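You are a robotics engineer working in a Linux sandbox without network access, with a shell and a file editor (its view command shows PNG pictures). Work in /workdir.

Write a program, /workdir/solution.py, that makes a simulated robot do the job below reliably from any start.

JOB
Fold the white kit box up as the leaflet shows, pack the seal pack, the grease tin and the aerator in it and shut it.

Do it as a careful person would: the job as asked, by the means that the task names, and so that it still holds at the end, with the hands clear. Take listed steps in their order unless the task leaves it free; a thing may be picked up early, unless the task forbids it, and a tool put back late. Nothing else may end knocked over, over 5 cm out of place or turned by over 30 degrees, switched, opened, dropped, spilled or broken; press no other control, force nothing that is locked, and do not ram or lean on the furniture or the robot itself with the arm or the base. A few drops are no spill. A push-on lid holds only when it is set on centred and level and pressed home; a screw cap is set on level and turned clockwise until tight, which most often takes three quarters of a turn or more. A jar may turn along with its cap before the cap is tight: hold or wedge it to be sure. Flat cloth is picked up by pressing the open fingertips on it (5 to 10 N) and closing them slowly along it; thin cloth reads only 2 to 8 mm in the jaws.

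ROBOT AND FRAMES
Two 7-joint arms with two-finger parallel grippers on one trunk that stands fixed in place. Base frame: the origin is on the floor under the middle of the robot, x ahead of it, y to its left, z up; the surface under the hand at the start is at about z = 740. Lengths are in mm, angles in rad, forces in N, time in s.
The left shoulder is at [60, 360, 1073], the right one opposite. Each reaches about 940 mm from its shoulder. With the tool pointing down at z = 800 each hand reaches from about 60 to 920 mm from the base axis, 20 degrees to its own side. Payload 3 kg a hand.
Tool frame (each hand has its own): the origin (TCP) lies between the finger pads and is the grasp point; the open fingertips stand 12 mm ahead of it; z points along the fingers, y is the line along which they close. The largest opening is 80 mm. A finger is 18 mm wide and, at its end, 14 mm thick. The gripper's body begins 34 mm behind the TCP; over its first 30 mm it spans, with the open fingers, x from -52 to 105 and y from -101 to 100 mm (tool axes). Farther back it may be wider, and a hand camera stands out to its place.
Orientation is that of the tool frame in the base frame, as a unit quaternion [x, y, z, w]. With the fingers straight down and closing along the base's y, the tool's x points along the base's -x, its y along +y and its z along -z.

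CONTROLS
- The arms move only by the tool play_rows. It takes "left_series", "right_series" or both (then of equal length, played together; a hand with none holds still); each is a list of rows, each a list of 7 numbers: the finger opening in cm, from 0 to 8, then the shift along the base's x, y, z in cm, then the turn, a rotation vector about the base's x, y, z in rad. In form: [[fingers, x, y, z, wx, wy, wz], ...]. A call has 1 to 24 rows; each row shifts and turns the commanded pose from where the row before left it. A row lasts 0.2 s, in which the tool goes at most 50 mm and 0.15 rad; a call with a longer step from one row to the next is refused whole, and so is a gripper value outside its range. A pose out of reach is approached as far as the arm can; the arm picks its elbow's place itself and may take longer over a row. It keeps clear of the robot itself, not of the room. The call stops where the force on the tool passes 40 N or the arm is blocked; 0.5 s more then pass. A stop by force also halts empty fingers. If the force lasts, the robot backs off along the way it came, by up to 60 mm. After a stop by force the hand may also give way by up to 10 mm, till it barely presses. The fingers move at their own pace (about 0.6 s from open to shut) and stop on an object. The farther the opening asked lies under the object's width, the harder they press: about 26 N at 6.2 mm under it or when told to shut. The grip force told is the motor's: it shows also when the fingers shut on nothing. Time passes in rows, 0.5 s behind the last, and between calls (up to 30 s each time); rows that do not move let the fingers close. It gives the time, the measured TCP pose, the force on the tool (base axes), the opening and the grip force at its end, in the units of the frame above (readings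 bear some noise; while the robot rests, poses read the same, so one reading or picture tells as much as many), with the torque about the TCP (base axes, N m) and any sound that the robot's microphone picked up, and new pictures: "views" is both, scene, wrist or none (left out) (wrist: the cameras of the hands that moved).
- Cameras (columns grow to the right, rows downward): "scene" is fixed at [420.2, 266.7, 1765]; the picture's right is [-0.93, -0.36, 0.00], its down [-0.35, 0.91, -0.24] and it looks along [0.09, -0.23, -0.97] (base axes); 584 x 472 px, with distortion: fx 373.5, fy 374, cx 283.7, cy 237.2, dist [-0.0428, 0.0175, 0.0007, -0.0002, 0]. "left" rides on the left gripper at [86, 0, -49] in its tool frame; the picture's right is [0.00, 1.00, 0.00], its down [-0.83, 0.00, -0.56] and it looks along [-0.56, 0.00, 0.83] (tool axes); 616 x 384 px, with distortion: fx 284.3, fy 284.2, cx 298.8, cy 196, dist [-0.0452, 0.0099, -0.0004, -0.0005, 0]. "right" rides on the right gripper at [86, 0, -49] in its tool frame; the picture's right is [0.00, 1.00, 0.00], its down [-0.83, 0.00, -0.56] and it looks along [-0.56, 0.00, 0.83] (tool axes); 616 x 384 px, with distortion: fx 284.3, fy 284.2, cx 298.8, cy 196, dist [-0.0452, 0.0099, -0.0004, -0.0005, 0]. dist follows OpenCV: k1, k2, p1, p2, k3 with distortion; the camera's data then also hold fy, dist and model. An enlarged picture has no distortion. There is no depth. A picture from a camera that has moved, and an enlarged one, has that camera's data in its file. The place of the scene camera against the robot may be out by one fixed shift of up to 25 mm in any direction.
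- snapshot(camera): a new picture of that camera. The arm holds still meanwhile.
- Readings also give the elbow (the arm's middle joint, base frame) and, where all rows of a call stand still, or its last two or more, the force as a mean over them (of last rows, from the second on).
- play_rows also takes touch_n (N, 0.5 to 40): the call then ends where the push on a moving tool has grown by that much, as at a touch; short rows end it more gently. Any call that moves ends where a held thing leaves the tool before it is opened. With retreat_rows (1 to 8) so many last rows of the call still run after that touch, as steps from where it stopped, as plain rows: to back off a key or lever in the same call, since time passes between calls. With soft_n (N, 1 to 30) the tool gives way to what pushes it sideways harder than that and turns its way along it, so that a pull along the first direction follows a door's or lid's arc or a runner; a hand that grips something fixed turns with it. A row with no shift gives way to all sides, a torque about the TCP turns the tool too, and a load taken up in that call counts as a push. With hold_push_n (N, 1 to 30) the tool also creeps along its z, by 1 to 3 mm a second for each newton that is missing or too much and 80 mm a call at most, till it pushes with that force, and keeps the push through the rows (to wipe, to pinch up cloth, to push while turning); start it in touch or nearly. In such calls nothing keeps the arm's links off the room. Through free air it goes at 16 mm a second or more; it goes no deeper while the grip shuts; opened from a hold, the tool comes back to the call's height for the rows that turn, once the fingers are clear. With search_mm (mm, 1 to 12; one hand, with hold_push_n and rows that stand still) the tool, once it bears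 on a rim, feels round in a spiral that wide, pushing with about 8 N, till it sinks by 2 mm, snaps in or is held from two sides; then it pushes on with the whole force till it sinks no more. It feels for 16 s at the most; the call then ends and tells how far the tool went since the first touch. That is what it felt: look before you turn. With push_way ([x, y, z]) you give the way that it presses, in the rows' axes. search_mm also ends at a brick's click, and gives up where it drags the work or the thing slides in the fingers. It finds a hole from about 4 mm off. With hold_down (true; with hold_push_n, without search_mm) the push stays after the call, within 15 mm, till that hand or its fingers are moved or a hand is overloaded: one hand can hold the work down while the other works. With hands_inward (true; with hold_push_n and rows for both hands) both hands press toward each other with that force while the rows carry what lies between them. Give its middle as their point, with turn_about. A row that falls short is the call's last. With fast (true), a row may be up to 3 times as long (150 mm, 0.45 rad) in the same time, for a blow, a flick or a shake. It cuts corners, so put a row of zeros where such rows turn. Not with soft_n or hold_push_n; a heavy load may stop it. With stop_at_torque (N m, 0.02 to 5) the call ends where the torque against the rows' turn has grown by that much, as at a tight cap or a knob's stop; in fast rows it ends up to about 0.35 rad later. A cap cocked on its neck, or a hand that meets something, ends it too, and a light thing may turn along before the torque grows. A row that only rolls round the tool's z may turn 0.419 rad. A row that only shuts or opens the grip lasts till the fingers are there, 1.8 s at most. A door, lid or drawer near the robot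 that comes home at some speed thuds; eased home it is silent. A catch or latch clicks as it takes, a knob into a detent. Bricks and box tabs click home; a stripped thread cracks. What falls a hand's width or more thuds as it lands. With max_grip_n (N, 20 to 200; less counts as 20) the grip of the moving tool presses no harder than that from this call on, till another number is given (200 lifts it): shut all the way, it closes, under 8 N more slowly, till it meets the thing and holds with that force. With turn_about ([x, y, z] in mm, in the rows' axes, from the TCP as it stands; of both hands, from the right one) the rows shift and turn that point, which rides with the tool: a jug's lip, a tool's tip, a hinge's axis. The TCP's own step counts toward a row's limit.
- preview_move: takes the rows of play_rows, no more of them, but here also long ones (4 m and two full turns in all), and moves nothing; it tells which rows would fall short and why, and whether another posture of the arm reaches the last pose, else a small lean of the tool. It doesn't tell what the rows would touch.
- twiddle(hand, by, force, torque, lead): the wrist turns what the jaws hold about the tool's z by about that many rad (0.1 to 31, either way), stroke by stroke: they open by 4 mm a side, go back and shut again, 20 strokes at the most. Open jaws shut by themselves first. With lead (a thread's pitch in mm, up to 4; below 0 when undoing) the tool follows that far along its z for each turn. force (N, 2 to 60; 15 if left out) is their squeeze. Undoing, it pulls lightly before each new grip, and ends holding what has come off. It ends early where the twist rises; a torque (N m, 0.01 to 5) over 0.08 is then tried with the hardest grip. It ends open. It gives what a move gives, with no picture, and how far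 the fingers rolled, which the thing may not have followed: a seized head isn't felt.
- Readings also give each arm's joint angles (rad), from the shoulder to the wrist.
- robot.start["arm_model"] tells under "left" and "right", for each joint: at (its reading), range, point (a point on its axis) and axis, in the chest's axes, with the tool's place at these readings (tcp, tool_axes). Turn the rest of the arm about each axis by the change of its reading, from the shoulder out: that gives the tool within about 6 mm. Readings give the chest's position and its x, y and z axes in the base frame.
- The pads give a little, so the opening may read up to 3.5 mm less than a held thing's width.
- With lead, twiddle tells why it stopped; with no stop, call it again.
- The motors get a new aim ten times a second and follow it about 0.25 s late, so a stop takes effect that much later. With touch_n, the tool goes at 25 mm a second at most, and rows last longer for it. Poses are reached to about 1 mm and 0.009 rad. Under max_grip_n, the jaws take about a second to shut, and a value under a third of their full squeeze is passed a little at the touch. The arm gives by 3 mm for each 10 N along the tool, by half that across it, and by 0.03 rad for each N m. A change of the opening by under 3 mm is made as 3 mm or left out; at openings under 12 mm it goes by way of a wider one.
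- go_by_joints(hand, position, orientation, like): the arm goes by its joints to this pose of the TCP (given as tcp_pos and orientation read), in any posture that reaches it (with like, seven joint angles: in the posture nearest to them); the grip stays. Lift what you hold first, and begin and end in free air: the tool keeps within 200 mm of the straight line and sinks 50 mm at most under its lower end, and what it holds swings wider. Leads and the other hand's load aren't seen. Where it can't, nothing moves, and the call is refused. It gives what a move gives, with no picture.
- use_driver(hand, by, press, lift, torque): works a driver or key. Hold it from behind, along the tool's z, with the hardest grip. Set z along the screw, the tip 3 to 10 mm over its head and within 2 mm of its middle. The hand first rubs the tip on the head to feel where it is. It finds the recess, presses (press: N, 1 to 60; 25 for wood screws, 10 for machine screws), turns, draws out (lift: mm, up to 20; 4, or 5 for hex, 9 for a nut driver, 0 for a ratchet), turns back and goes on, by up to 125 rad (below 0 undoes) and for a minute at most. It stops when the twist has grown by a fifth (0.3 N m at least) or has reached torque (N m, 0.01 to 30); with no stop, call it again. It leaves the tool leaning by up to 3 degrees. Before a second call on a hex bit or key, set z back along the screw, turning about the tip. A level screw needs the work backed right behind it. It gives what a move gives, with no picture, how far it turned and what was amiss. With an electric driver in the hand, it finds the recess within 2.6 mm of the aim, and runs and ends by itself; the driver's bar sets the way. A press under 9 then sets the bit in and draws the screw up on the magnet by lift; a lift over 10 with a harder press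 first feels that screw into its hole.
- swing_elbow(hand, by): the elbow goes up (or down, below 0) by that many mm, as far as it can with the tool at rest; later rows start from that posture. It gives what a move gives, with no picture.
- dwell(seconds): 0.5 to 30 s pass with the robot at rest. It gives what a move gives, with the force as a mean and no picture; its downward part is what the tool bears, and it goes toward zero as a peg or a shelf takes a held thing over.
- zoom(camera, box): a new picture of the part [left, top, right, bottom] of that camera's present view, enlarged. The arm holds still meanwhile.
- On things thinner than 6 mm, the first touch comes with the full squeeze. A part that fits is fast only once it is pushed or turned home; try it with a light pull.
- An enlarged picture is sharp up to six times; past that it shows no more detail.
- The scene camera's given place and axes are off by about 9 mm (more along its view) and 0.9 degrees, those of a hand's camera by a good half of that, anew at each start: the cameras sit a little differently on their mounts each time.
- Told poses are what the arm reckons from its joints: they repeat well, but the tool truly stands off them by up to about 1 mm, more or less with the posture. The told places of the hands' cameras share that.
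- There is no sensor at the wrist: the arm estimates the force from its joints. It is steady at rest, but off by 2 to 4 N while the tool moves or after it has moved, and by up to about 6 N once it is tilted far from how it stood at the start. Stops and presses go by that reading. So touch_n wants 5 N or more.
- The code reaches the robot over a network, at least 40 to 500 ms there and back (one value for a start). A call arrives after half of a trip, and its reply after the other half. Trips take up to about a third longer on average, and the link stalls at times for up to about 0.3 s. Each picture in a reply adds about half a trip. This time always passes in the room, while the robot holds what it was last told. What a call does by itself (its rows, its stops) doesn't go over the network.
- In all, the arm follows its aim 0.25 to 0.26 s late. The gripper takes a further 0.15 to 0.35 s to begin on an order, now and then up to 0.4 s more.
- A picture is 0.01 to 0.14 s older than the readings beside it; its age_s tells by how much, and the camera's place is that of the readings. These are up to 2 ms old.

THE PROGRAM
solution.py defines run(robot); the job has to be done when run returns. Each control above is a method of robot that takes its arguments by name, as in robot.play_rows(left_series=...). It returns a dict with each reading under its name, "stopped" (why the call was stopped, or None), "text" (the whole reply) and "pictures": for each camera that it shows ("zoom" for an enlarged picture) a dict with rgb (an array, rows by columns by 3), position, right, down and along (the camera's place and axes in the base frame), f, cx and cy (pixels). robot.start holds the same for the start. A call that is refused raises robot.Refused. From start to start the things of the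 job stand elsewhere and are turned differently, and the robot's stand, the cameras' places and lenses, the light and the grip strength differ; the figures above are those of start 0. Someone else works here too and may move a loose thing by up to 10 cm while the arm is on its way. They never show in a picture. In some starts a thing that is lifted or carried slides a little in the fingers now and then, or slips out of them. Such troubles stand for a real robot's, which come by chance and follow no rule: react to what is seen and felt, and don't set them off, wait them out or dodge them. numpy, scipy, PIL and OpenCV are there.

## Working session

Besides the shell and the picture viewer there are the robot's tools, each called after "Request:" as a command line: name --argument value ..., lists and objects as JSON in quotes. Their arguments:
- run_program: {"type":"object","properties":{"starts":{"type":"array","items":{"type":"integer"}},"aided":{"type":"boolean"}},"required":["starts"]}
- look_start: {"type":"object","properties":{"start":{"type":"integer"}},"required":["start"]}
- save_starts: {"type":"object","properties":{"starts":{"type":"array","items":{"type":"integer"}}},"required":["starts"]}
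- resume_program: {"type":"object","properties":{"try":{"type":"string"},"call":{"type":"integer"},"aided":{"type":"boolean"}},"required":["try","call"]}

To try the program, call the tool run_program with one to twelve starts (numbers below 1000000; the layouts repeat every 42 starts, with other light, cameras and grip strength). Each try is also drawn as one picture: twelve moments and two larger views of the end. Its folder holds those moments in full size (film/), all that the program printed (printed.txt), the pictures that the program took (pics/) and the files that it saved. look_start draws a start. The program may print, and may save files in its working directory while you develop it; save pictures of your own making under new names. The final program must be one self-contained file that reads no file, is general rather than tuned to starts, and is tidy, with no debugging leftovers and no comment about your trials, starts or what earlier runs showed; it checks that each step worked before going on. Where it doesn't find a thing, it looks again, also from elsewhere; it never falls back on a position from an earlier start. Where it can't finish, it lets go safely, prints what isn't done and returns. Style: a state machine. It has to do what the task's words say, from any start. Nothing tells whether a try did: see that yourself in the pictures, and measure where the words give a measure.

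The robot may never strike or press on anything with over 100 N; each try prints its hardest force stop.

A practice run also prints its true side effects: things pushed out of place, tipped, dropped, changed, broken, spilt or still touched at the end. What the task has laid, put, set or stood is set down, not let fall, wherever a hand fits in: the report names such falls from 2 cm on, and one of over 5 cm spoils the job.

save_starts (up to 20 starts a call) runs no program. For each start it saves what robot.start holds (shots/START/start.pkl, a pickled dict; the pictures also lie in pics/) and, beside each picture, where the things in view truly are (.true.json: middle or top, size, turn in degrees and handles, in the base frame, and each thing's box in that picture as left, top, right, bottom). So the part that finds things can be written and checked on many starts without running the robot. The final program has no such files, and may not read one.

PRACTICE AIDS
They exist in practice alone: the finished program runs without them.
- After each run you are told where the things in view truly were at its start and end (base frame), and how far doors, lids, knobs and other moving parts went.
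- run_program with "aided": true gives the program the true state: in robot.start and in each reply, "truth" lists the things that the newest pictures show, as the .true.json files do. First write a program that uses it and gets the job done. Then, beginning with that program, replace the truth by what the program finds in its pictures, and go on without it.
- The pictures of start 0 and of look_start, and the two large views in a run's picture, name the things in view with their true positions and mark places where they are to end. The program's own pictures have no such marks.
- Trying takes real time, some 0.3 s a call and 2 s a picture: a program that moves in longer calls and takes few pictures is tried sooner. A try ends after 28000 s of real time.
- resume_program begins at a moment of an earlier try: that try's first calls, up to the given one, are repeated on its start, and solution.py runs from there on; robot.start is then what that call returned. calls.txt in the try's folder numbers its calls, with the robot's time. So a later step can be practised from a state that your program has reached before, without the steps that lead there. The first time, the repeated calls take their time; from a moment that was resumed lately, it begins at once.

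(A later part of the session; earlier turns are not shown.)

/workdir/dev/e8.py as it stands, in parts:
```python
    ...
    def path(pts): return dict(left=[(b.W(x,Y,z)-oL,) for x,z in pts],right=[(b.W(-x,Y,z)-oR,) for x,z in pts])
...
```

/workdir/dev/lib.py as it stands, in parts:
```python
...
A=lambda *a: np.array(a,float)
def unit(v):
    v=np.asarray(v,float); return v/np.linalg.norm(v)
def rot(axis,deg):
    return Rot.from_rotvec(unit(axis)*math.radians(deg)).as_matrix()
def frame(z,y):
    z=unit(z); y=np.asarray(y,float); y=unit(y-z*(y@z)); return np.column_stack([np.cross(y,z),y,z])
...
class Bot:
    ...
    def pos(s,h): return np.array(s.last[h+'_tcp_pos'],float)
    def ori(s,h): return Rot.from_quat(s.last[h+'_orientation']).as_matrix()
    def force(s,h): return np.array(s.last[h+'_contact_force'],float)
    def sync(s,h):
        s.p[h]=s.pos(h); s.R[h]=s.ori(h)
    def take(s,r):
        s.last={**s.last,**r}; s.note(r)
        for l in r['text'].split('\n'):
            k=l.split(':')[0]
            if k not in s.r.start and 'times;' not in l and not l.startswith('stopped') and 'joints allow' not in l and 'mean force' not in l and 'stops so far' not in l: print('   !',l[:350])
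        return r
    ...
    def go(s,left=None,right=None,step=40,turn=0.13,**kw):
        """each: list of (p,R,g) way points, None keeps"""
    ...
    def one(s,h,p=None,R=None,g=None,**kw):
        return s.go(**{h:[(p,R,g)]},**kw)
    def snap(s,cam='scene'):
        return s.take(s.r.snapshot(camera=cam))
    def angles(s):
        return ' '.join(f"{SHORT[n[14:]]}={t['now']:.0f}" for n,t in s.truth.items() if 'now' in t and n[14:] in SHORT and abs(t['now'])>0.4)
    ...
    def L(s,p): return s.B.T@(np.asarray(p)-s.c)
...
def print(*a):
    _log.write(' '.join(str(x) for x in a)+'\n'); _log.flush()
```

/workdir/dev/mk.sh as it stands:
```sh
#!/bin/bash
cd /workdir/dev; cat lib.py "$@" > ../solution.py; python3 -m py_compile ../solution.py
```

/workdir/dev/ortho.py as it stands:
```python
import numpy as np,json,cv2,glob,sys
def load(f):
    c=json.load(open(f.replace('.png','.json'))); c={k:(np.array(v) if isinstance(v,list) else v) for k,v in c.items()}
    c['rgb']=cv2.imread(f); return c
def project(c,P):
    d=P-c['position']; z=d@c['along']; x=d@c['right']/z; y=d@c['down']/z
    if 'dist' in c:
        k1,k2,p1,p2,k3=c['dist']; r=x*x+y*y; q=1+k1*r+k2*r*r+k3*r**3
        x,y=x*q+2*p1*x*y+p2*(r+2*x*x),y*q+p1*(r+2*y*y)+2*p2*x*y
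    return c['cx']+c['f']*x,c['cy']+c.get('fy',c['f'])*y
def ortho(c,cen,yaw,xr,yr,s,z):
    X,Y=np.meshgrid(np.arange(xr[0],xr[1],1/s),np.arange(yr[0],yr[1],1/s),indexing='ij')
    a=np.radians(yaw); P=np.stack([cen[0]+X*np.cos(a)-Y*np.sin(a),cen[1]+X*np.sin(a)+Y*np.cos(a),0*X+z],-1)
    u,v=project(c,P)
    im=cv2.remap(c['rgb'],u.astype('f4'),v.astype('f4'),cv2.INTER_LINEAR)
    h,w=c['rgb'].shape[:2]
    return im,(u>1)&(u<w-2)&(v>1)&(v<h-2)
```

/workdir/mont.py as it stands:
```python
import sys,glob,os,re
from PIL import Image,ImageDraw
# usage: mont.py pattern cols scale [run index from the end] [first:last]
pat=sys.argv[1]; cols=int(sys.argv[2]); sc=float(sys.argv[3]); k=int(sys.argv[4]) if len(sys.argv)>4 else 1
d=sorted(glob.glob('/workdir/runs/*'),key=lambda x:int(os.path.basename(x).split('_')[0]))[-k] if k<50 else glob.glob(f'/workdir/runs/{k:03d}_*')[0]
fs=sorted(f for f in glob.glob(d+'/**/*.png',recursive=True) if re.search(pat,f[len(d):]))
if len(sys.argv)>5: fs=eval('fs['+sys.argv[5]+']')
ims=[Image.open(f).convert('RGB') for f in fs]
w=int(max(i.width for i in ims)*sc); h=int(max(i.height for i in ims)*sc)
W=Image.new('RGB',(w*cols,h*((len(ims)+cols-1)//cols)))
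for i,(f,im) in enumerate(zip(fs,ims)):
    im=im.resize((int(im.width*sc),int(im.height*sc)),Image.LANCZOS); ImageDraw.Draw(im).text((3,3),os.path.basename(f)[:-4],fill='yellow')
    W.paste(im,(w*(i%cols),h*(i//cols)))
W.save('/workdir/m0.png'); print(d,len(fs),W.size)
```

View /workdir/start0/pics/000_scene.png

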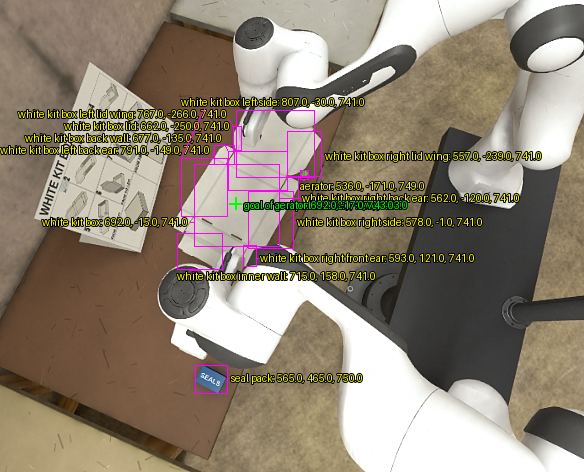

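```bash
cd /workdir; ls runs/028_start16 runs/028_start16/film runs/028_start16/pics; cat runs/028_start16/log.txt | cut -c1-200; ls pics; python3 -c "
import json
t=json.load(open('shots/16/pics/000_scene.true.json'))
print(json.dumps(t)[:5000])"
```

```text
runs/028_start16:
calls.txt
film
film.png
log.txt
pics
printed.txt
solution.py

runs/028_start16/film:
00_0s.png
01_7s.png
02_20s.png
03_32s.png
04_42s.png
05_54s.png
06_61s.png
07_73s.png
08_86s.png
09_100s.png
10_137s.png
11_137s.png

runs/028_start16/pics:
000_left.json
000_left.png
000_right.json
000_right.png
000_scene.json
000_scene.png
005_left.json
005_left.png
005_scene.json
005_scene.png
026_scene.json
026_scene.png
057_scene.json
057_scene.png
[[ 0.  1.  0.]
 [ 1. -0.  0.]
 [ 0.  0. -1.]]
down A[204.5   0.3] B[208.    0.1] F[-2.8  2.5] edge[199.1   0. ] box[-0.  1.] 
push A[199.3   0.7] B[205.6   0.4] F[-9.2  2.7] edge[199.1   0. ] box[-0.  1.] 
up A[199.   2.] B[204.9   2.1] F[-8.6 -0.6] edge[199.1   1.8] box[-0.  1.] fw=1
rollA A[197.6  13.2] B[202.7   3. ] F[-9.  0.] edge[198.1  13.3] box[1. 1.] fw=4 iw=3 wt=3
B in A[197.9  13. ] B[198.2   2.8] F[-11.2  -0.5] edge[198.2  12.6] box[1. 1.] fw=4 iw=3 wt=3
B in A[196.8  12.4] B[195.8   2.4] F[-10.6  -0.1] edge[198.2  12.1] box[2. 1.] fw=4 iw=3 wt=4
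A out A[202.   12.7] B[195.9   2.8] F[-8.4 -0.7] edge[198.2  12.7] box[2. 1.] fw=4 iw=3 wt=4
rollB A[200.6   2.4] B[193.8  10.8] F[-6.   0.9] edge[196.4  21.4] box[3. 1.] fw=7 iw=5 wt=6
rollB A[198.2   3.3] B[191.5  18.6] F[-7.8 -1.3] edge[193.7  29.3] box[3. 1.] fw=8 iw=8 wt=9
A in A[192.2   3.7] B[193.2  18.5] F[-8.1  0.7] edge[193.5  29.9] box[2.9 1. ] fw=9 iw=8 wt=9
A up A[189.9   8.4] B[194.7  15.4] F[-8.9  0.1] edge[190.5  35.9] box[3. 1.] fw=9 iw=11 wt=12
arc A[182.1  22.3] B[183.4  21.8] F[-9.1  2.1] edge[183.5  48.4] box[3. 1.] fw=15 iw=14 wt=15
arc A[171.1  32.3] B[172.9  32. ] F[-4.9  0.5] edge[172.3  57.8] box[3. 1.] fw=14 iw=15 wt=30
arc A[157.3  37.9] B[159.4  37.4] F[-5.   1.5] edge[158.8  62.7] box[3. 1.] fw=13 iw=14 wt=48
arc A[141.5  37.6] B[143.9  37.2] F[-3.1  2.6] edge[143.1  62.3] box[3. 1.] fw=10 iw=13 wt=70
arc A[122.   35.6] B[124.6  35.2] F[-2.2  0.6] edge[112.7  49.6] box[3. 1.] fw=6 iw=10 wt=111
   ! taken
rel A[190.2  39. ] B[190.4  39. ] F[-0.2 -0.4] edge[171.3  50.2] box[3. 1.] fw=3 iw=1 wt=56
5s A[190.   38.9] B[190.3  38.9] F[-0.4 -0.3] edge[171.3  50.2] box[2.9 1. ] fw=3 iw=1 wt=56
over A[98.4 35.2] B[98.7 35.3] F[-4.5  0. ] edge[97.  34.5] box[2.9 1. ] fw=8 iw=8 wt=134
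rel A[191.8  39.7] B[192.1  39.7] F[1.8 0.1] edge[161.5  54. ] box[2.9 1. ] fw=3 iw=2 wt=68
5s A[191.5  39.5] B[191.8  39.5] F[1.6 0. ] edge[161.6  54. ] box[2.9 1. ] fw=3 iw=1 wt=68
over A[90.8 36.3] B[91.  36.1] F[-13.5   3.7] edge[96.6 32.4] box[2.9 1. ] fw=7 iw=7 wt=137
STOP: stopped in row 11 (left hand): the force on the tool passed its limit at 42 N (the readings are from after the stop); the commanded pose is now the measured one
rel A[146.6  56.6] B[147.1  56.4] F[-2.9  3.3] edge[158.2  52.8] box[0.9 2. ] iw=1 wt=74
5s A[146.7  56.5] B[147.2  56.3] F[-2.8  2.4] edge[158.3  52.7] box[0.9 1. ] iw=1 wt=74
over A[82.1 41. ] B[82.2 40.8] F[-18.6  11.4] edge[102.2  36.7] box[6.9 1. ] fw=3 iw=6 wt=132
STOP: stopped in row 11 (left hand): the force on the tool passed its limit at 42 N (the readings are from after the stop); the commanded pose is now the measured one
rel A[139.8  54.9] B[140.3  54.9] F[-0.2 -0.6] edge[156.3  53.6] box[-9.1  1. ] fw=0 iw=1 wt=76
5s A[139.1  56.2] B[139.6  56.1] F[-0.4 -0.6] edge[157.3  53.4] box[-9.1  1. ] fw=0 iw=1 wt=75
over A[75.5 43.3] B[75.2 42.9] F[-28.3  14.2] edge[157.3  53.5] box[-2.2  1. ] fw=1 iw=1 wt=75
rel A[190.   41.8] B[189.9  41.6] F[0.3 1.5] edge[183.7  38. ] box[-11.1   1. ] iw=-2 wt=46
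5s A[189.8  41.8] B[189.7  41.6] F[0.  1.9] edge[183.6  38. ] box[-11.1   1. ] iw=-2 wt=46
STOP: stopped in row 17 (left hand): the force on the tool passed its limit at 42 N (the readings are from after the stop) (hand on the other arm); the commanded pose is now the measured one
over A[72.  40.4] B[71.4 40.2] F[-1.1 -2.9] edge[177.2  43.9] box[77.  1.] iw=-2 wt=54
rel A[190.7  39.8] B[190.2  39.5] F[-0.9  2.4] edge[173.5  46.5] box[20.8  1. ] iw=-1 wt=59
5s A[190.8  39.9] B[190.2  39.5] F[-1.   2.2] edge[173.4  46.6] box[20.8  2. ] iw=-1 wt=59
   ! taken
35s A[190.8  39.9] B[190.2  39.5] F[-0.7  2.5] edge[173.4  46.6] box[20.8  2. ] iw=-1 wt=59
{"time_s": 0.0, "things": [{"name": "white kit box", "centre": [595.0, 16.0, 741.0], "size": [183.0, 193.0, 3.0], "yaw": 179.0, "tilt": 0, "foot_top_z": [740.0, 743.0], "box": [162, 240, 259, 280]}, {"name": "seal pack", "centre": [482.0, 419.0, 750.0], "size": [70.0, 45.0, 20.0], "yaw": -103.0, "tilt": 0, "foot_top_z": [740.0, 760.0], "box": [258, 357, 300, 406]}, {"name": "white kit box inside", "top": [595.0, 14.0, 743.0], "size": [156.0, 156.0], "yaw": 179.0}, {"name": "grease tin", "centre": [461.0, 301.0, 750.0], "size": [48.0, 48.0, 20.0], "yaw": -56.0, "tilt": 0, "foot_top_z": [740.0, 760.0], "box": [274, 317, 304, 344]}, {"name": "aerator", "centre": [447.0, -335.0, 749.0], "size": [24.0, 24.0, 19.0], "yaw": -102.0, "tilt": 0, "foot_top_z": [740.0, 759.0], "box": [274, 196, 283, 205]}, {"name": "white kit box back wall", "centre": [592.0, -105.0, 741.0], "moves": "turns", "axis": [-1.0, 0.02, 0.0], "pivot": [593.0, -81.0, 741.0], "now": -0.0, "shut_open": [90.0, 0.0], "box": [178, 231, 260, 240]}, {"name": "white kit box right back ear", "centre": [477.0, -102.0, 741.0], "handles": [[481.0, -122.0, 741.0]], "moves": "turns",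 "axis": [-1.0, 0.02, 0.0], "pivot": [477.0, -75.0, 741.0], "now": 0.0, "shut_open": [90.0, 0.0], "box": [261, 230, 279, 240]}, {"name": "white kit box right side", "centre": [480.0, 18.0, 741.0], "moves": "turns", "axis": [0.02, 1.0, 0.0], "pivot": [504.0, 18.0, 741.0], "now": 0.0, "shut_open": [90.0, 0.0], "box": [258, 240, 284, 279]}, {"name": "white kit box lid", "centre": [590.0, -221.0, 741.0], "moves": "turns", "axis": [-1.0, 0.02, 0.0], "pivot": [592.0, -129.0, 741.0], "now": 0.0, "shut_open": [90.0, 0.0], "box": [183, 206, 259, 232]}, {"name": "white kit box left back ear", "centre": [708.0, -107.0, 741.0], "handles": [[698.0, -128.0, 741.0]], "moves": "turns", "axis": [-1.0, 0.02, 0.0], "pivot": [709.0, -80.0, 741.0], "now": 0.0, "shut_open": [90.0, 0.0], "box": [157, 231, 180, 241]}, {"name": "white kit box right lid wing", "centre": [484.0, -221.0, 741.0], "handles": [[470.0, -232.0, 741.0]], "moves": "turns", "axis": [0.02, 1.0, 0.0], "pivot": [503.0, -219.0, 741.0], "now": 0.0, "shut_open": [90.0, 0.0], "box": [258, 207, 274, 231]}, {"name": "white kit box left side", "centre": [711.0, 13.0, 741.0], "moves": "turns", "axis": [-0.02, -1.0, 0.0], "pivot": [687.0, 13.0, 741.0], "now": 0.0, "shut_open": [90.0, 0.0], "box": [136, 241, 178, 280]}, {"name": "white kit box left lid wing", "centre": [695.0, -226.0, 741.0], "handles": [[708.0, -238.0, 741.0]], "moves": "turns", "axis": [-0.02, -1.0, 0.0], "pivot": [677.0, -223.0, 741.0], "now": 0.0, "shut_open": [90.0, 0.0], "box": [170, 207, 193, 232]}, {"name": "white kit box front wall", "centre": [598.0, 136.0, 741.0], "moves": "turns", "axis": [1.0, -0.02, 0.0], "pivot": [598.0, 112.0, 741.0], "now": -0.0, "shut_open": [90.0, 0.0], "box": [156, 279, 259, 294]}, {"name": "white kit box right front ear", "centre":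 [483.0, 141.0, 741.0], "handles": [[488.0, 163.0, 741.0]], "moves": "turns", "axis": [1.0, -0.02, 0.0], "pivot": [481.0, 112.0, 741.0], "now": -0.0, "shut_open": [90.0, 0.0], "box": [260, 279, 284, 296]}, {"name": "white kit box lid flap", "centre": [587.0, -332.0, 741.0], "handles": [[587.0, -344.0, 741.0]], "moves": "turns", "axis": [-1.0, 0.02, 0.0], "pivot": [587.0, -312.0, 741.0], "now": 0.0, "shut_open": [90.0, 0.0], "box": [196, 201, 257, 206]}]}
```

```bash
cd /workdir; ls runs/004_start6/pics runs/005_start16/pics runs/006_start16/pics | head -80; ls pics | head; cat dev/e1.py
```

```text
runs/004_start6/pics:
000_left.json
000_left.png
000_right.json
000_right.png
000_scene.json
000_scene.png
001_zoom.json
001_zoom.png
002_zoom.json
002_zoom.png
003_zoom.json
003_zoom.png
004_zoom.json
004_zoom.png
005_zoom.json
005_zoom.png

runs/005_start16/pics:
000_left.json
000_left.png
000_right.json
000_right.png
000_scene.json
000_scene.png
002_right.json
002_right.png
003_zoom.json
003_zoom.png
004_zoom.json
004_zoom.png
005_right.json
005_right.png
007_zoom.json
007_zoom.png
008_zoom.json
008_zoom.png
009_right.json
009_right.png
010_zoom.json
010_zoom.png
011_zoom.json
011_zoom.png

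runs/006_start16/pics:
000_left.json
000_left.png
000_right.json
000_right.png
000_scene.json
000_scene.png
006_left.json
006_left.png
006_scene.json
006_scene.png
015_scene.json
015_scene.png
019_scene.json
019_scene.png
023_scene.json
023_scene.png
027_scene.json
027_scene.png
032_scene.json
032_scene.png
037_scene.json
037_scene.png
042_scene.json
042_scene.png
047_scene.json
047_scene.png
050_scene.json
050_scene.png
def run(robot):
    b=Bot(robot); b.box()
    b.go(left=(A(500,400,1050),DOWN))
    T=rot([0,1,0],34)@DOWN
    for y in(-100,60,250):
        c=b.W(0,y,0)+A(0,0,260)
        r=b.one('right',c-T@A(86,0,-49),T,views='wrist')
        print(r['text'])
        print([t['name'] for t in r['truth']])
        for bx in([150,0,450,192],[150,192,450,384]):
            robot.zoom(camera='right',box=bx)
    r=b.one('right',b.p['right']+A(0,0,10))
    print(r.keys()); print(r.get('truth'))
```

View /workdir/runs/028_start16/film/03_32s.png

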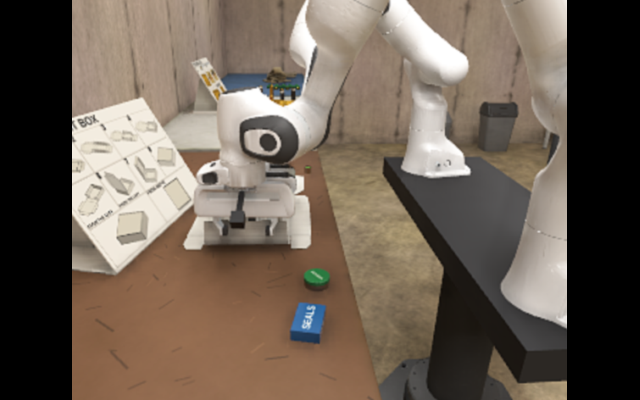

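```bash
cd /workdir; python3 mont.py 'pics/(.*zoom)' 3 0.8 4 ; cp m0.png m1.png; python3 mont.py 'pics/(.*zoom)' 3 0.8 5
```

```text
Traceback (most recent call last):
  File "/workdir/mont.py", line 9, in <module>
    w=int(max(i.width for i in ims)*sc); h=int(max(i.height for i in ims)*sc)
          ~~~^^^^^^^^^^^^^^^^^^^^^^
ValueError: max() iterable argument is empty
Traceback (most recent call last):
  File "/workdir/mont.py", line 9, in <module>
    w=int(max(i.width for i in ims)*sc); h=int(max(i.height for i in ims)*sc)
          ~~~^^^^^^^^^^^^^^^^^^^^^^
ValueError: max() iterable argument is empty
```

```bash
cd /workdir; cat > mont.py <<'E'
import sys,glob,os,re
from PIL import Image,ImageDraw
# usage: mont.py pattern cols scale [run: number, or -k from the end] [slice]
pat=sys.argv[1]; cols=int(sys.argv[2]); sc=float(sys.argv[3]); k=int(sys.argv[4]) if len(sys.argv)>4 else -1
ds=sorted(glob.glob('/workdir/runs/*'),key=lambda x:int(os.path.basename(x).split('_')[0]))
d=ds[k] if k<0 else glob.glob(f'/workdir/runs/{k:03d}_*')[0]
fs=sorted(f for f in glob.glob(d+'/**/*.png',recursive=True) if re.search(pat,f[len(d):]))
if len(sys.argv)>5: fs=eval('fs['+sys.argv[5]+']')
ims=[Image.open(f).convert('RGB') for f in fs]
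w=int(max(i.width for i in ims)*sc); h=int(max(i.height for i in ims)*sc)
W=Image.new('RGB',(w*cols,h*((len(ims)+cols-1)//cols)))
for i,(f,im) in enumerate(zip(fs,ims)):
    im=im.resize((int(im.width*sc),int(im.height*sc)),Image.LANCZOS); ImageDraw.Draw(im).text((3,3),os.path.basename(f)[:-4],fill='yellow')
    W.paste(im,(w*(i%cols),h*(i//cols)))
W.save('/workdir/m0.png'); print(d,len(fs),W.size)
E
python3 mont.py 'pics/(.*zoom)' 3 0.8 4 ; cp m0.png m1.png; python3 mont.py 'pics/(.*zoom)' 3 0.7 5
```

```text
/workdir/runs/004_start6 5 (1401, 760)
/workdir/runs/005_start16 6 (1293, 538)
```

View /workdir/m1.png

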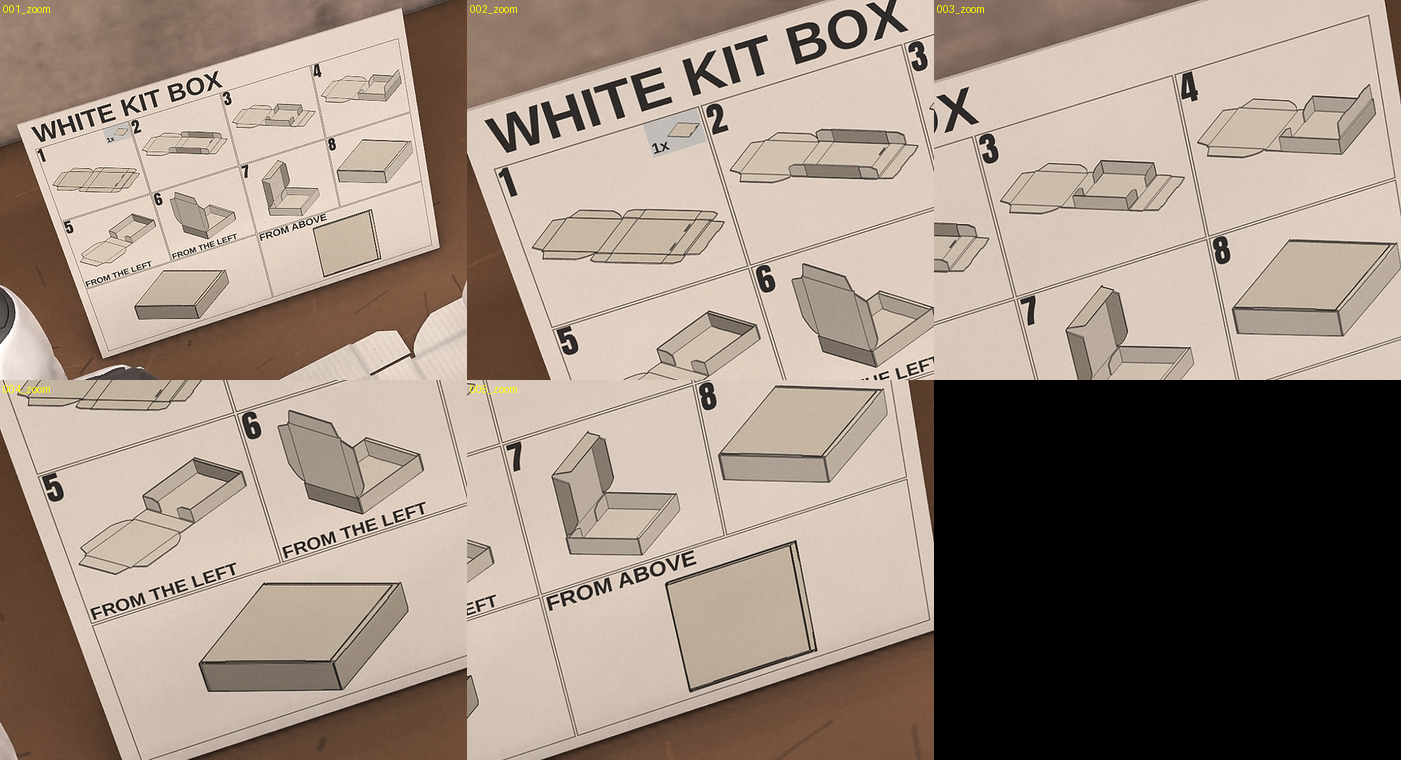

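View /workdir/m0.png

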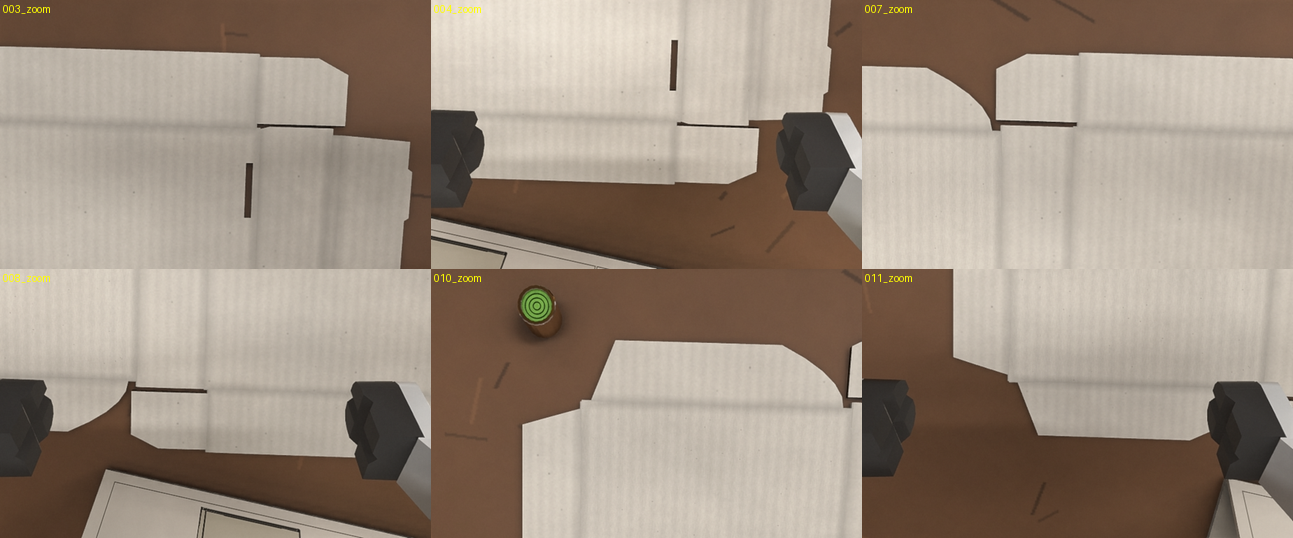

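```bash
cd /workdir; cat dev/lay.py; cat summ.py; python3 summ.py | head -50
```

```text
from ortho import *
tiles=[]
for s in map(int,sys.argv[1:]):
    c=load(f'/workdir/shots/{s}/pics/000_scene.png')
    im,m=ortho(c,(0,0),0,(250,1200),(-850,850),0.33,740)
    for cam in('left','right'):
        i2,m2=ortho(load(f'/workdir/shots/{s}/pics/000_{cam}.png'),(0,0),0,(250,1200),(-850,850),0.33,740)
        im[m2&~m]=i2[m2&~m]
    im=np.ascontiguousarray(im[::-1,::-1])
    for x in range(300,1200,100):
        r=int((1200-x)*.33); cv2.line(im,(0,r),(8,r),(0,255,255)); cv2.putText(im,str(x),(8,r+3),0,0.3,(0,255,255))
    for y in range(-800,850,200):
        r=int((850-y)*.33); cv2.line(im,(r,0),(r,8),(0,255,255)); cv2.putText(im,str(y),(r-10,18),0,0.3,(0,255,255))
    cv2.putText(im,str(s),(520,300),0,0.7,(0,255,255),2)
    tiles.append(im)
cv2.imwrite('/workdir/m0.png',np.vstack([np.hstack(tiles[i:i+3]) for i in range(0,len(tiles),3)]))
import json,pickle,sys,glob,os
import numpy as np
for s in sorted(int(x) for x in os.listdir('shots')):
    th={}
    for c in ['scene','left','right']:
        for t in json.load(open(f'shots/{s}/pics/000_{c}.true.json'))['things']:
            th.setdefault(t['name'],t)
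    d=pickle.load(open(f'shots/{s}/start.pkl','rb'))
    b=th['white kit box']
    o=[f"{s:2d} box {b['centre']} {b['size']} yaw {b['yaw']} in {th['white kit box inside']['size']}"]
    for n in th:
        if not n.startswith('white kit box'):
            o.append(f"{n[:5]} {[int(x) for x in th[n]['centre']]} {[int(x) for x in th[n]['size']]} {int(th[n]['yaw'])}")
    print(' | '.join(o))
    print('     ',d['left_tcp_pos'],d['right_tcp_pos'],d['chest position'], d['pictures']['scene']['position'])
 0 box [692.0, -15.0, 741.0] [183.0, 193.0, 3.0] yaw 173.0 in [156.0, 156.0] | seal  [565, 465, 750] [70, 45, 20] 175 | greas [727, 253, 750] [48, 48, 20] 86 | aerat [536, -171, 749] [24, 24, 19] -81
      [561.2, 274.1, 1043.6] [652.5, -175.1, 980.0] [0.2, -0.2, 1073.0] [ 420.2  266.7 1765. ]
 1 box [628.0, -46.0, 741.0] [183.0, 193.0, 3.0] yaw 161.0 in [156.0, 156.0] | seal  [649, 268, 750] [70, 45, 20] 162 | greas [483, 308, 750] [48, 48, 20] -130 | aerat [782, -411, 749] [24, 24, 19] -110
      [521.3, 227.9, 1058.8] [617.4, -211.0, 975.2] [0.0, -0.0, 1072.8] [  -97.1 -1079.5  1916.4]
 2 box [688.0, -111.0, 741.0] [183.0, 193.0, 3.0] yaw -172.0 in [156.0, 156.0] | seal  [556, 269, 750] [70, 45, 20] -109 | greas [642, 286, 750] [48, 48, 20] -149 | aerat [558, -420, 749] [24, 24, 19] -3
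      [554.1, 217.1, 1055.2] [488.2, -234.8, 1003.9] [0.1, 0.0, 1072.9] [ 325.5 -761.2 1444.9]
 3 box [600.0, 180.0, 741.0] [183.0, 193.0, 3.0] yaw 150.0 in [156.0, 156.0] | seal  [777, 541, 750] [70, 45, 20] 45 | greas [661, 403, 750] [48, 48, 20] -61 | aerat [564, -254, 749] [24, 24, 19] 22
      [480.1, 385.3, 980.9] [593.9, -38.1, 1026.4] [0.0, -0.0, 1072.9] [ 559.6  759.6 1583.3]
 4 box [517.0, 80.0, 741.0] [183.0, 193.0, 3.0] yaw -156.0 in [156.0, 156.0] | seal  [665, 531, 750] [70, 45, 20] -169 | greas [414, 509, 750] [48, 48, 20] 169 | aerat [401, -197, 749] [24, 24, 19] -155
      [400.1, 330.5, 1014.5] [409.3, -34.0, 1063.1] [0.1, 0.2, 1072.9] [  191.  -1212.6  1888.8]
 5 box [707.0, 248.0, 741.0] [183.0, 193.0, 3.0] yaw 156.0 in [156.0, 156.0] | seal  [592, 487, 750] [70, 45, 20] 100 | greas [681, 508, 750] [48, 48, 20] -30 | aerat [820, -92, 749] [24, 24, 19] 62
      [457.5, 445.7, 1002.5] [631.5, 0.2, 990.3] [-0.0, -0.0, 1072.8] [ 735.6 -340.8 1538.3]
 6 box [525.0, 43.0, 741.0] [183.0, 193.0, 3.0] yaw -172.0 in [156.0, 156.0] | seal  [567, 428, 750] [70, 45, 20] 154 | greas [680, 375, 750] [48, 48, 20] -2 | aerat [581, -484, 749] [24, 24, 19] -43
      [534.4, 307.2, 1034.4] [523.9, -185.8, 1018.5] [0.0, 0.1, 1072.9] [  63.5  199.5 2089.2]
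 7 box [623.0, 140.0, 741.0] [183.0, 193.0, 3.0] yaw 167.0 in [156.0, 156.0] | seal  [452, 488, 750] [70, 45, 20] -145 | greas [447, 264, 750] [48, 48, 20] 84 | aerat [441, -301, 749] [24, 24, 19] -154
      [474.1, 361.6, 1067.3] [483.5, -40.1, 1033.0] [-0.1, -0.0, 1073.0] [ 130.6 -768.1 1777.7]
 8 box [627.0, 99.0, 741.0] [183.0, 193.0, 3.0] yaw 170.0 in [156.0, 156.0] | seal  [445, 217, 750] [70, 45, 20] -24 | greas [629, 376, 750] [48, 48, 20] 158 | aerat [710, -384, 749] [24, 24, 19] 116
      [539.8, 258.8, 990.5] [625.0, -160.8, 980.0] [0.1, -0.0, 1073.0] [ 168.2 -972.4 1579.9]
 9 box [666.0, 47.0, 741.0] [183.0, 193.0, 3.0] yaw 143.0 in [156.0, 156.0] | seal  [528, 422, 750] [70, 45, 20] -104 | greas [656, 389, 750] [48, 48, 20] 40 | aerat [609, -474, 749] [24, 24, 19] -110
      [562.5, 401.1, 1048.4] [526.7, -147.0, 1002.2] [-0.0, 0.0, 1073.0] [ 419.3 -694.  1568. ]
10 box [655.0, 19.0, 741.0] [183.0, 193.0, 3.0] yaw 160.0 in [156.0, 156.0] | seal  [601, 355, 750] [70, 45, 20] 72 | greas [779, 295, 750] [48, 48, 20] -69 | aerat [574, -475, 749] [24, 24, 19] 2
      [623.9, 267.1, 1021.8] [531.6, -204.8, 972.4] [-0.1, -0.0, 1073.1] [ 215.8 -214.6 2117.4]
11 box [706.0, 146.0, 741.0] [183.0, 193.0, 3.0] yaw -174.0 in [156.0, 156.0] | seal  [533, 413, 750] [70, 45, 20] -155 | greas [526, 522, 750] [48, 48, 20] -88 | aerat [504, -279, 749] [24, 24, 19] 108
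      [407.5, 364.7, 1021.0] [595.4, -18.8, 1029.4] [-0.1, 0.0, 1073.0] [ 238.3  953.9 1842.3]
12 box [585.0, 95.0, 741.0] [183.0, 193.0, 3.0] yaw 179.0 in [156.0, 156.0] | seal  [421, 340, 750] [70, 45, 20] 84 | greas [712, 446, 750] [48, 48, 20] 48 | aerat [430, -167, 749] [24, 24, 19] -165
      [552.4, 362.1, 975.3] [406.5, -60.4, 1072.6] [0.1, -0.1, 1073.1] [ 145.6 -901.1 1521.9]
13 box [627.0, 112.0, 741.0] [183.0, 193.0, 3.0] yaw 155.0 in [156.0, 156.0] | seal  [752, 383, 750] [70, 45, 20] -110 | greas [501, 447, 750] [48, 48, 20] 96 | aerat [679, -328, 749] [24, 24, 19] -89
      [485.7, 402.7, 1069.2] [510.8, -85.4, 1055.9] [0.1, -0.0, 1072.9] [ -20.2 -862.5 1560.6]
14 box [645.0, 166.0, 741.0] [183.0, 193.0, 3.0] yaw 169.0 in [156.0, 156.0] | seal  [459, 405, 750] [70, 45, 20] -160 | greas [611, 470, 750] [48, 48, 20] 112 | aerat [559, -382, 749] [24, 24, 19] 35
      [525.7, 396.7, 980.3] [482.4, -52.0, 991.7] [0.1, 0.1, 1073.1] [ -40.9 -775.5 2226.6]
15 box [562.0, 34.0, 741.0] [183.0, 193.0, 3.0] yaw -172.0 in [156.0, 156.0] | seal  [601, 435, 750] [70, 45, 20] 130 | greas [510, 334, 750] [48, 48, 20] 73 | aerat [694, -376, 749] [24, 24, 19] 158
      [473.5, 228.5, 1056.6] [551.8, -146.2, 982.3] [-0.1, -0.1, 1073.0] [  62.1  840.7 1694.9]
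16 box [595.0, 16.0, 741.0] [183.0, 193.0, 3.0] yaw 179.0 in [156.0, 156.0] | seal  [482, 419, 750] [70, 45, 20] -103 | greas [461, 301, 750] [48, 48, 20] -56 | aerat [447, -335, 749] [24, 24, 19] -102
      [557.8, 316.1, 1075.3] [556.8, -85.6, 983.4] [-0.0, -0.1, 1073.0] [ 506.7  942.7 1167. ]
17 box [654.0, 20.0, 741.0] [183.0, 193.0, 3.0] yaw -17.0 in [156.0, 156.0] | seal  [480, 241, 750] [70, 45, 20] -156 | greas [569, 372, 750] [48, 48, 20] -121 | aerat [608, -270, 749] [24, 24, 19] 168
      [599.4, 318.7, 1014.5] [519.5, -168.7, 1071.8] [0.1, 0.1, 1073.2] [ 142.8 1043.  2100.6]
18 box [642.0, -34.0, 741.0] [183.0, 193.0, 3.0] yaw 0.0 in [156.0, 156.0] | seal  [592, 412, 750] [70, 45, 20] 116 | greas [780, 403, 750] [48, 48, 20] -37 | aerat [673, -355, 749] [24, 24, 19] -19
      [525.8, 218.4, 998.7] [554.9, -161.7, 1027.2] [0.0, -0.0, 1072.9] [ 302.6 1259.5 1992.7]
19 box [705.0, 72.0, 741.0] [183.0, 193.0, 3.0] yaw 180.0 in [156.0, 156.0] | seal  [729, 507, 750] [70, 45, 20] -107 | greas [624, 324, 750] [48, 48, 20] -73 | aerat [845, -351, 749] [24, 24, 19] 3
      [568.7, 369.6, 1045.6] [492.1, -158.2, 1051.6] [0.1, -0.0, 1072.9] [ 421.3  -91.3 1790.1]
20 box [650.0, 85.0, 741.0] [183.0, 193.0, 3.0] yaw 147.0 in [156.0, 156.0] | seal  [516, 333, 750] [70, 45, 20] 173 | greas [563, 534, 750] [48, 48, 20] 111 | aerat [594, -304, 749] [24, 24, 19] 164
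      [427.1, 294.9, 1040.5] [480.3, -68.0, 1036.9] [-0.1, -0.0, 1073.1] [ 505.   795.9 1487.5]
21 box [654.0, 49.0, 741.0] [183.0, 193.0, 3.0] yaw -172.0 in [156.0, 156.0] | seal  [710, 483, 750] [70, 45, 20] 3 | greas [762, 272, 750] [48, 48, 20] 15 | aerat [566, -376, 749] [24, 24, 19] -30
      [505.2, 348.1, 1039.9] [556.3, -185.6, 1016.8] [0.0, -0.3, 1073.0] [ 450.9  719.7 1561.3]
22 box [730.0, -17.0, 741.0] [183.0, 193.0, 3.0] yaw 1.0 in [156.0, 156.0] | seal  [683, 434, 750] [70, 45, 20] -172 | greas [866, 419, 750] [48, 48, 20] -13 | aerat [731, -414, 749] [24, 24, 19] 75
      [477.0, 271.2, 1065.9] [623.1, -235.4, 1070.9] [-0.2, 0.1, 1073.1] [-178.7 1562.3 2168.2]
23 box [593.0, 125.0, 741.0] [183.0, 193.0, 3.0] yaw 163.0 in [156.0, 156.0] | seal  [468, 395, 750] [70, 45, 20] 17 | greas [423, 247, 750] [48, 48, 20] -177 | aerat [599, -394, 749] [24, 24, 19] 107
      [580.1, 384.3, 1002.2] [662.0, -143.7, 1050.1] [-0.1, 0.0, 1073.0] [ 169.    35.4 1760.2]
24 box [580.0, 10.0, 741.0] [183.0, 193.0, 3.0] yaw 176.0 in [156.0, 156.0] | seal  [757, 238, 750] [70, 45, 20] 52 | greas [816, 340, 750] [48, 48, 20] -145 | aerat [653, -572, 749] [24, 24, 19] 133
      [558.1, 224.1, 1034.2] [612.6, -245.5, 1023.9] [0.1, -0.1, 1073.0] [  -48.6 -1195.6  2061.7]
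```

```bash
cd /workdir/dev; python3 lay.py 0 1 2 3 4 5 9 11 13 17 20 22
```

```text
(no output)
```

View /workdir/m0.png

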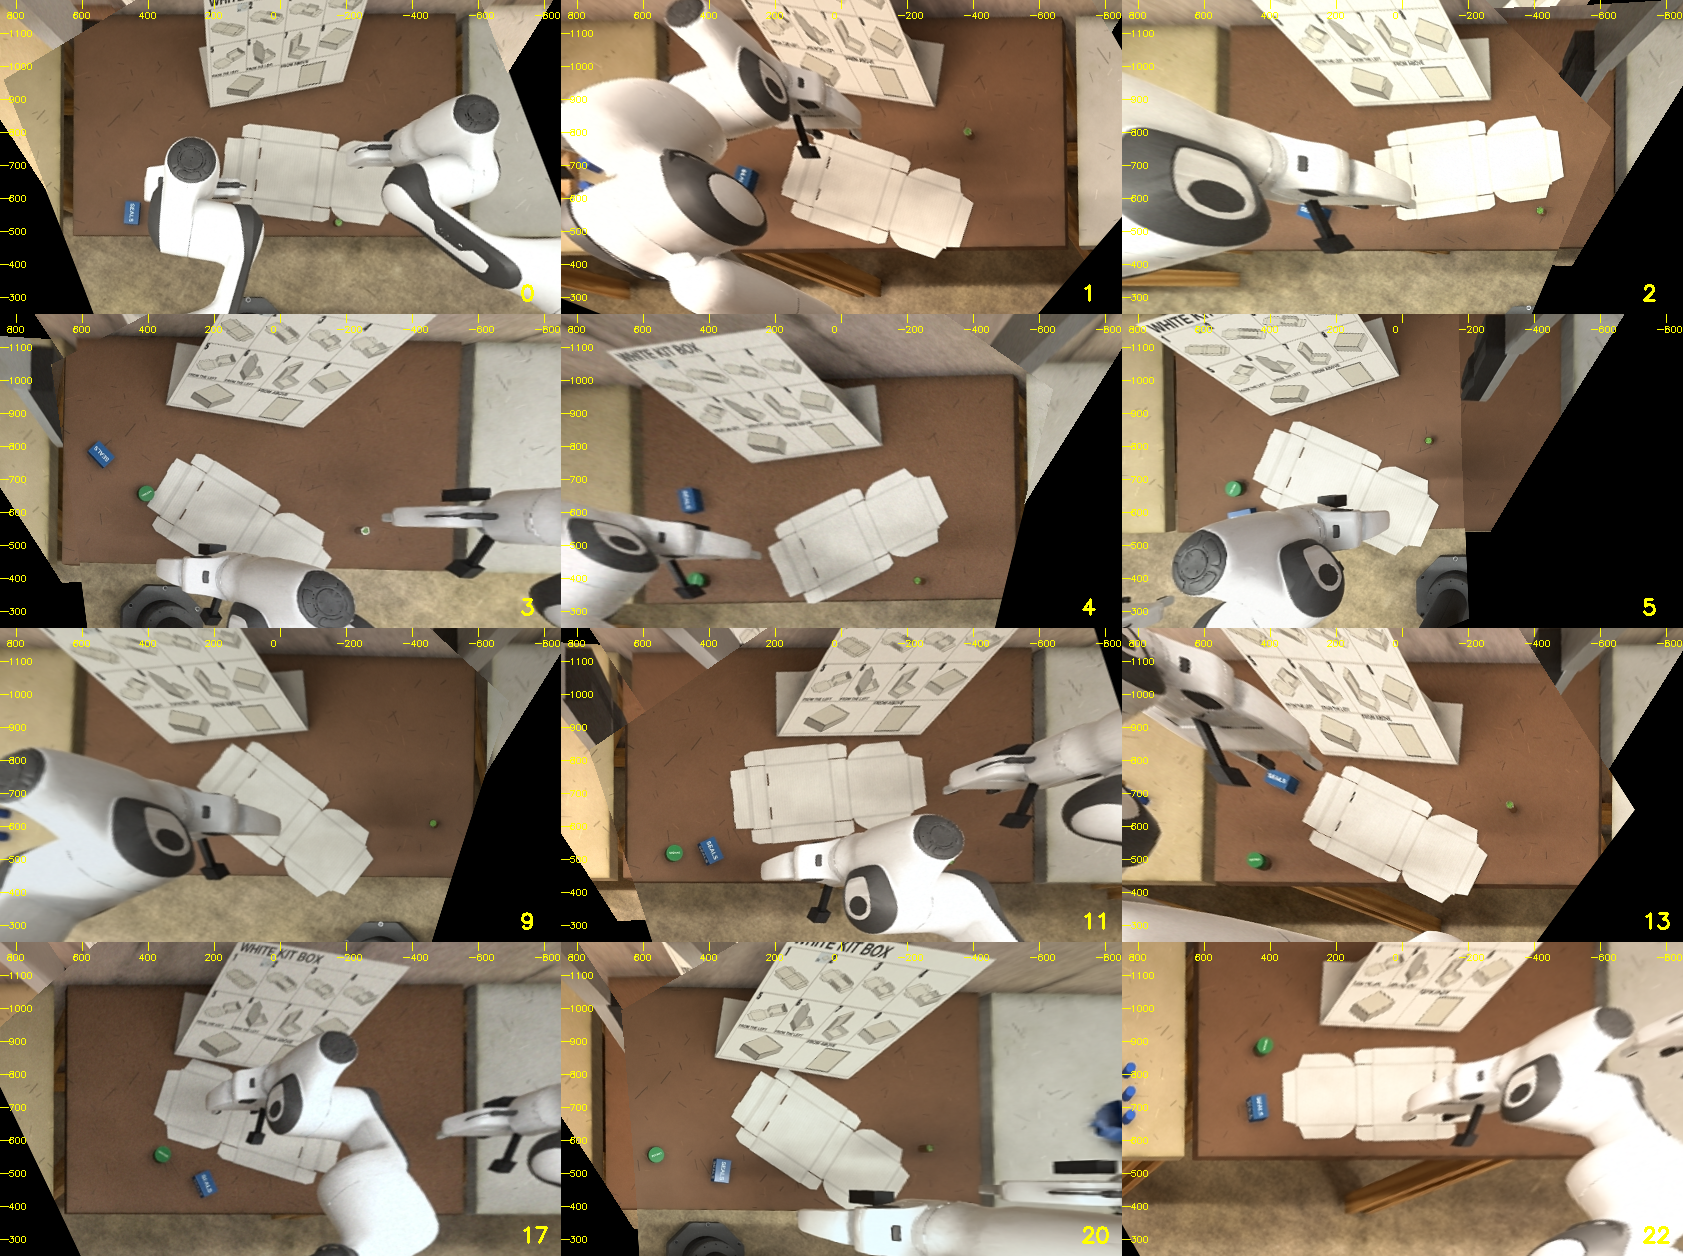

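```bash
cd /workdir/dev; cat > w.py <<'E'
UP=A(0,0,1); TIP=13.1; CARD=2.8
class Work:
    """u: away from the robot, v: toward the lid"""
    def __init__(s,robot):
        s.b=Bot(robot); s.r=robot; s.see()
        s.fore,s.aft=('left','right') if s.v[1]<0 else ('right','left')
    def see(s):
        b=s.b; T=b.truth; t=T['white kit box']; a=math.radians(t['yaw']); c=np.array(t['centre'],float)
        v=A(-math.sin(a),math.cos(a),0)
        for n in('white kit box back wall',):
            if n in T and 'axis' in T[n]: pass
        n='white kit box lid flap'
        if n in T and abs(T['white kit box back wall']['now'])<3 and n in s.fresh():
            d=(np.array(T[n]['pivot'])-c)*A(1,1,0); v=unit(d)
        s.v=v; u=np.cross(v,UP); s.flip=1 if u[0]>0 else -1; s.u=u*s.flip; s.c=A(c[0],c[1],740)
        b.c=s.c; b.B=np.column_stack([s.u,s.v,UP])
    def fresh(s): return [t['name'] for t in s.b.last.get('truth',[])]
    def W(s,*p): return s.b.W(*p)
    def V(s,*p): return s.b.V(*p)
    def name(s,side,part): return 'white kit box '+('right ' if side*s.flip>0 else 'left ')+part
    def ang(s,n): return s.b.truth[n if n.startswith('white') else 'white kit box '+n]['now']
    def R(s,lu=0,lv=0,spin=0):
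        """fingers down; the top leans toward +u by lu and toward +v by lv; spin about up"""
        R=frame(-UP,s.v*np.sign(s.v[1])); R=rot(UP,spin)@R
        return rot(np.cross(UP,s.u),lu)@rot(np.cross(UP,s.v),lv)@R
    def low(s,R,face=None):
        """point of the shut fingertips that is lowest, on the face that looks along face"""
        y=-4.5*np.clip(R[2,1]*10,-1,1)
        x=9*np.sign(face@R[:,0]) if face is not None else -8*np.clip(R[2,0]*10,-1,1)
        return A(x,y,TIP)
    def at(s,p,R,pt,g=0): return (s.W(p)-R@pt,R,g)
    def tip(s,h,pt): return s.b.L(s.b.pos(h)+s.b.ori(h)@pt)
    def F(s,h): return s.b.B.T@s.b.force(h)
    def rep(s,tag,h=None,pt=None):
        b=s.b; t=b.truth['white kit box']; o=f"[{tag}] t{b.last['clock']:.0f}"
        if h: o+=f" tip{s.tip(h,pt)}"
        print(o,f"Ff{s.F(s.fore).round()} Fa{s.F(s.aft).round()}",b.angles(),f"box{b.L(t['centre'])[:2]} {t['yaw']:.0f}/{t['tilt']}")
    def lift(s,*hs,z=95):
        s.b.go(**{h:[(s.b.p[h]*A(1,1,0)+UP*(740+z),)] for h in hs})
        for h in hs: s.b.sync(h)
    def press(s,h,p,R,P,side=None):
        pt=s.low(R); p=A(*p)
        s.b.go(**{h:[s.at(p+UP*75,R,pt),s.at(p+UP*4,R,pt)]})
        s.b.go(**{h:[s.at(p-UP*P/2.6,R,pt)]},step=4)
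        s.trim(h,A(0,0,P)-(side if side is not None else 0))
    def trim(s,h,F):
        d=(s.F(h)-F)/A(4,4,3)
        s.b.one(h,s.b.p[h]+s.V(np.clip(d,-4,4)))
    def drag(s,c,yaw=0,P=6):
        b=s.b; pts={s.fore:(A(0,-50,CARD),s.R(0,-10)),s.aft:(A(0,240,CARD),s.R(0,10))}
        b.go(**{h:[s.at(p+UP*z,R,s.low(R)) for z in(100,4)] for h,(p,R) in pts.items()})
        b.go(**{h:[s.at(p-UP*P/2.3,R,s.low(R))] for h,(p,R) in pts.items()},step=3); s.rep('on')
        a=math.atan2(s.u[1],s.u[0]); Q=rot(UP,yaw-math.degrees(a)); c=A(*c,740)
        b.go(**{h:[(c+Q@(b.p[h]-s.c),Q@b.R[h])] for h in pts},step=8,turn=0.04); s.rep('moved')
        s.lift(*pts); b.snap(); s.see(); print('at',s.c,s.u,'want',c)
    def crack(s,h,name,org,out,L,R,N=11,top=50):
        b=s.b; org=A(*org); out=A(*out); pt=s.low(R,-s.V(out))
        mv=lambda r,z,**k: b.go(**{h:[s.at(org+out*r+UP*z,R,pt)]},**k)
        b.go(**{h:[s.at(org+out*(L+6)+UP*z,R,pt) for z in(75,4)]})
        mv(L+6,-2.5,step=3); z0=s.tip(h,pt)[2]; s.rep('down',h,pt)
        z=z0+0.6; mv(L+6,z); z+=np.clip(z0+0.3-s.tip(h,pt)[2],-1,1); F0=s.F(h); s.rep('hover',h,pt)
        r=L-N/2.3
        mv(r,z,step=2); s.rep('push',h,pt)
        e=s.tip(h,pt)-org; L1=e@out; n=(s.F(h)-F0)@out
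        r-=np.clip((N-n)/2.5,-3,3)
        last=0
        for th in(6,15,30,top):
            way=[]
            for a in np.radians(np.linspace(last,th,int((th-last)/3)+1)[1:]):
                T=min(a/0.26,1)*0.2/L*1000/2.3
                way.append(s.at(org+out*(r*math.cos(a)-T*math.sin(a))+UP*(z+r*math.sin(a)+T*math.cos(a)),R,pt))
            b.go(**{h:way}); last=th; s.rep(f'th{th}',h,pt)
            if s.ang(name)<1: break
        b.take(s.r.dwell(seconds=2))
        p=s.tip(h,pt)-org
        b.go(**{h:[s.at(org+out*(L+3)+UP*(p[2]*0.8),R,pt),s.at(org+out*(L+8)+UP*(p[2]*0.8),R,pt)]},step=8); b.sync(h); s.rep('rel',h,pt)
        return s.ang(name)
    def over(s,h,name,org,out,L,R,R2,top=150,deep=13,hold=8):
        b=s.b; org=A(*org); out=A(*out); pt=s.low(R,-s.V(out)); a0=s.ang(name)
        z0=max(1.5,L*math.sin(math.radians(a0))-deep); d=L*math.sin(math.radians(a0))-z0
        b.go(**{h:[s.at(org+out*(L+8)+UP*z,R,pt) for z in(z0,)]})
        way=[]
        for th in np.linspace(a0,top,int((top-a0)/6)):
            a=math.radians(th); T=2.0
            if th<90: q=(L*math.cos(a)+1.4*math.sin(a)-T,L*math.sin(a)-d+T*math.cos(a))
            else: q=((L-d)*math.cos(a)+(1.4-T)*math.sin(a),1.4+(L-d)*math.sin(a)-(1.4-T)*math.cos(a))
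            k=np.clip((th-60)/(top-60),0,1); Rk=Rot.from_rotvec(Rot.from_matrix(R2@R.T).as_rotvec()*k).as_matrix()@R
            way.append(s.at(org+out*q[0]+UP*q[1],Rk,pt))
        n=len(way)
        for k in range(0,n,6):
            b.go(**{h:way[k:k+6]}); s.rep('over',h,pt)
        b.take(s.r.dwell(seconds=hold)); s.rep('held',h,pt)
        p=s.tip(h,pt)-org
        b.go(**{h:[s.at(org+out*(p@out+8)+UP*(L+8),R2,pt),s.at(org+out*10+UP*75,R2,pt)]},step=10); b.sync(h); s.rep('rel',h,pt)
E
cat > e17.py <<'E'
def run(robot):
    w=Work(robot); b=w.b
    w.drag((w.c[0]-90,w.c[1]+30))
    for side in(1,-1):
        w.press(w.aft,(-35*side,30,CARD),w.R(-8*side,20),24,A(5*side,0,0)); w.rep('hold')
        n=w.name(side,'side'); R=w.R(0,-15)
        for k in range(2):
            if w.crack(w.fore,n,(91.5*side,-10,0),(side,0,0),48.4,R)>12: break
        else: 
            w.lift(w.fore,w.aft); continue
        w.over(w.fore,n,(91.5*side,-55,0),(side,0,0),48.4,R,w.R(10*side,-15))
        w.lift(w.fore,w.aft); b.snap(); w.see()
E
./mk.sh w.py e17.py
```

```text
(no output)
```

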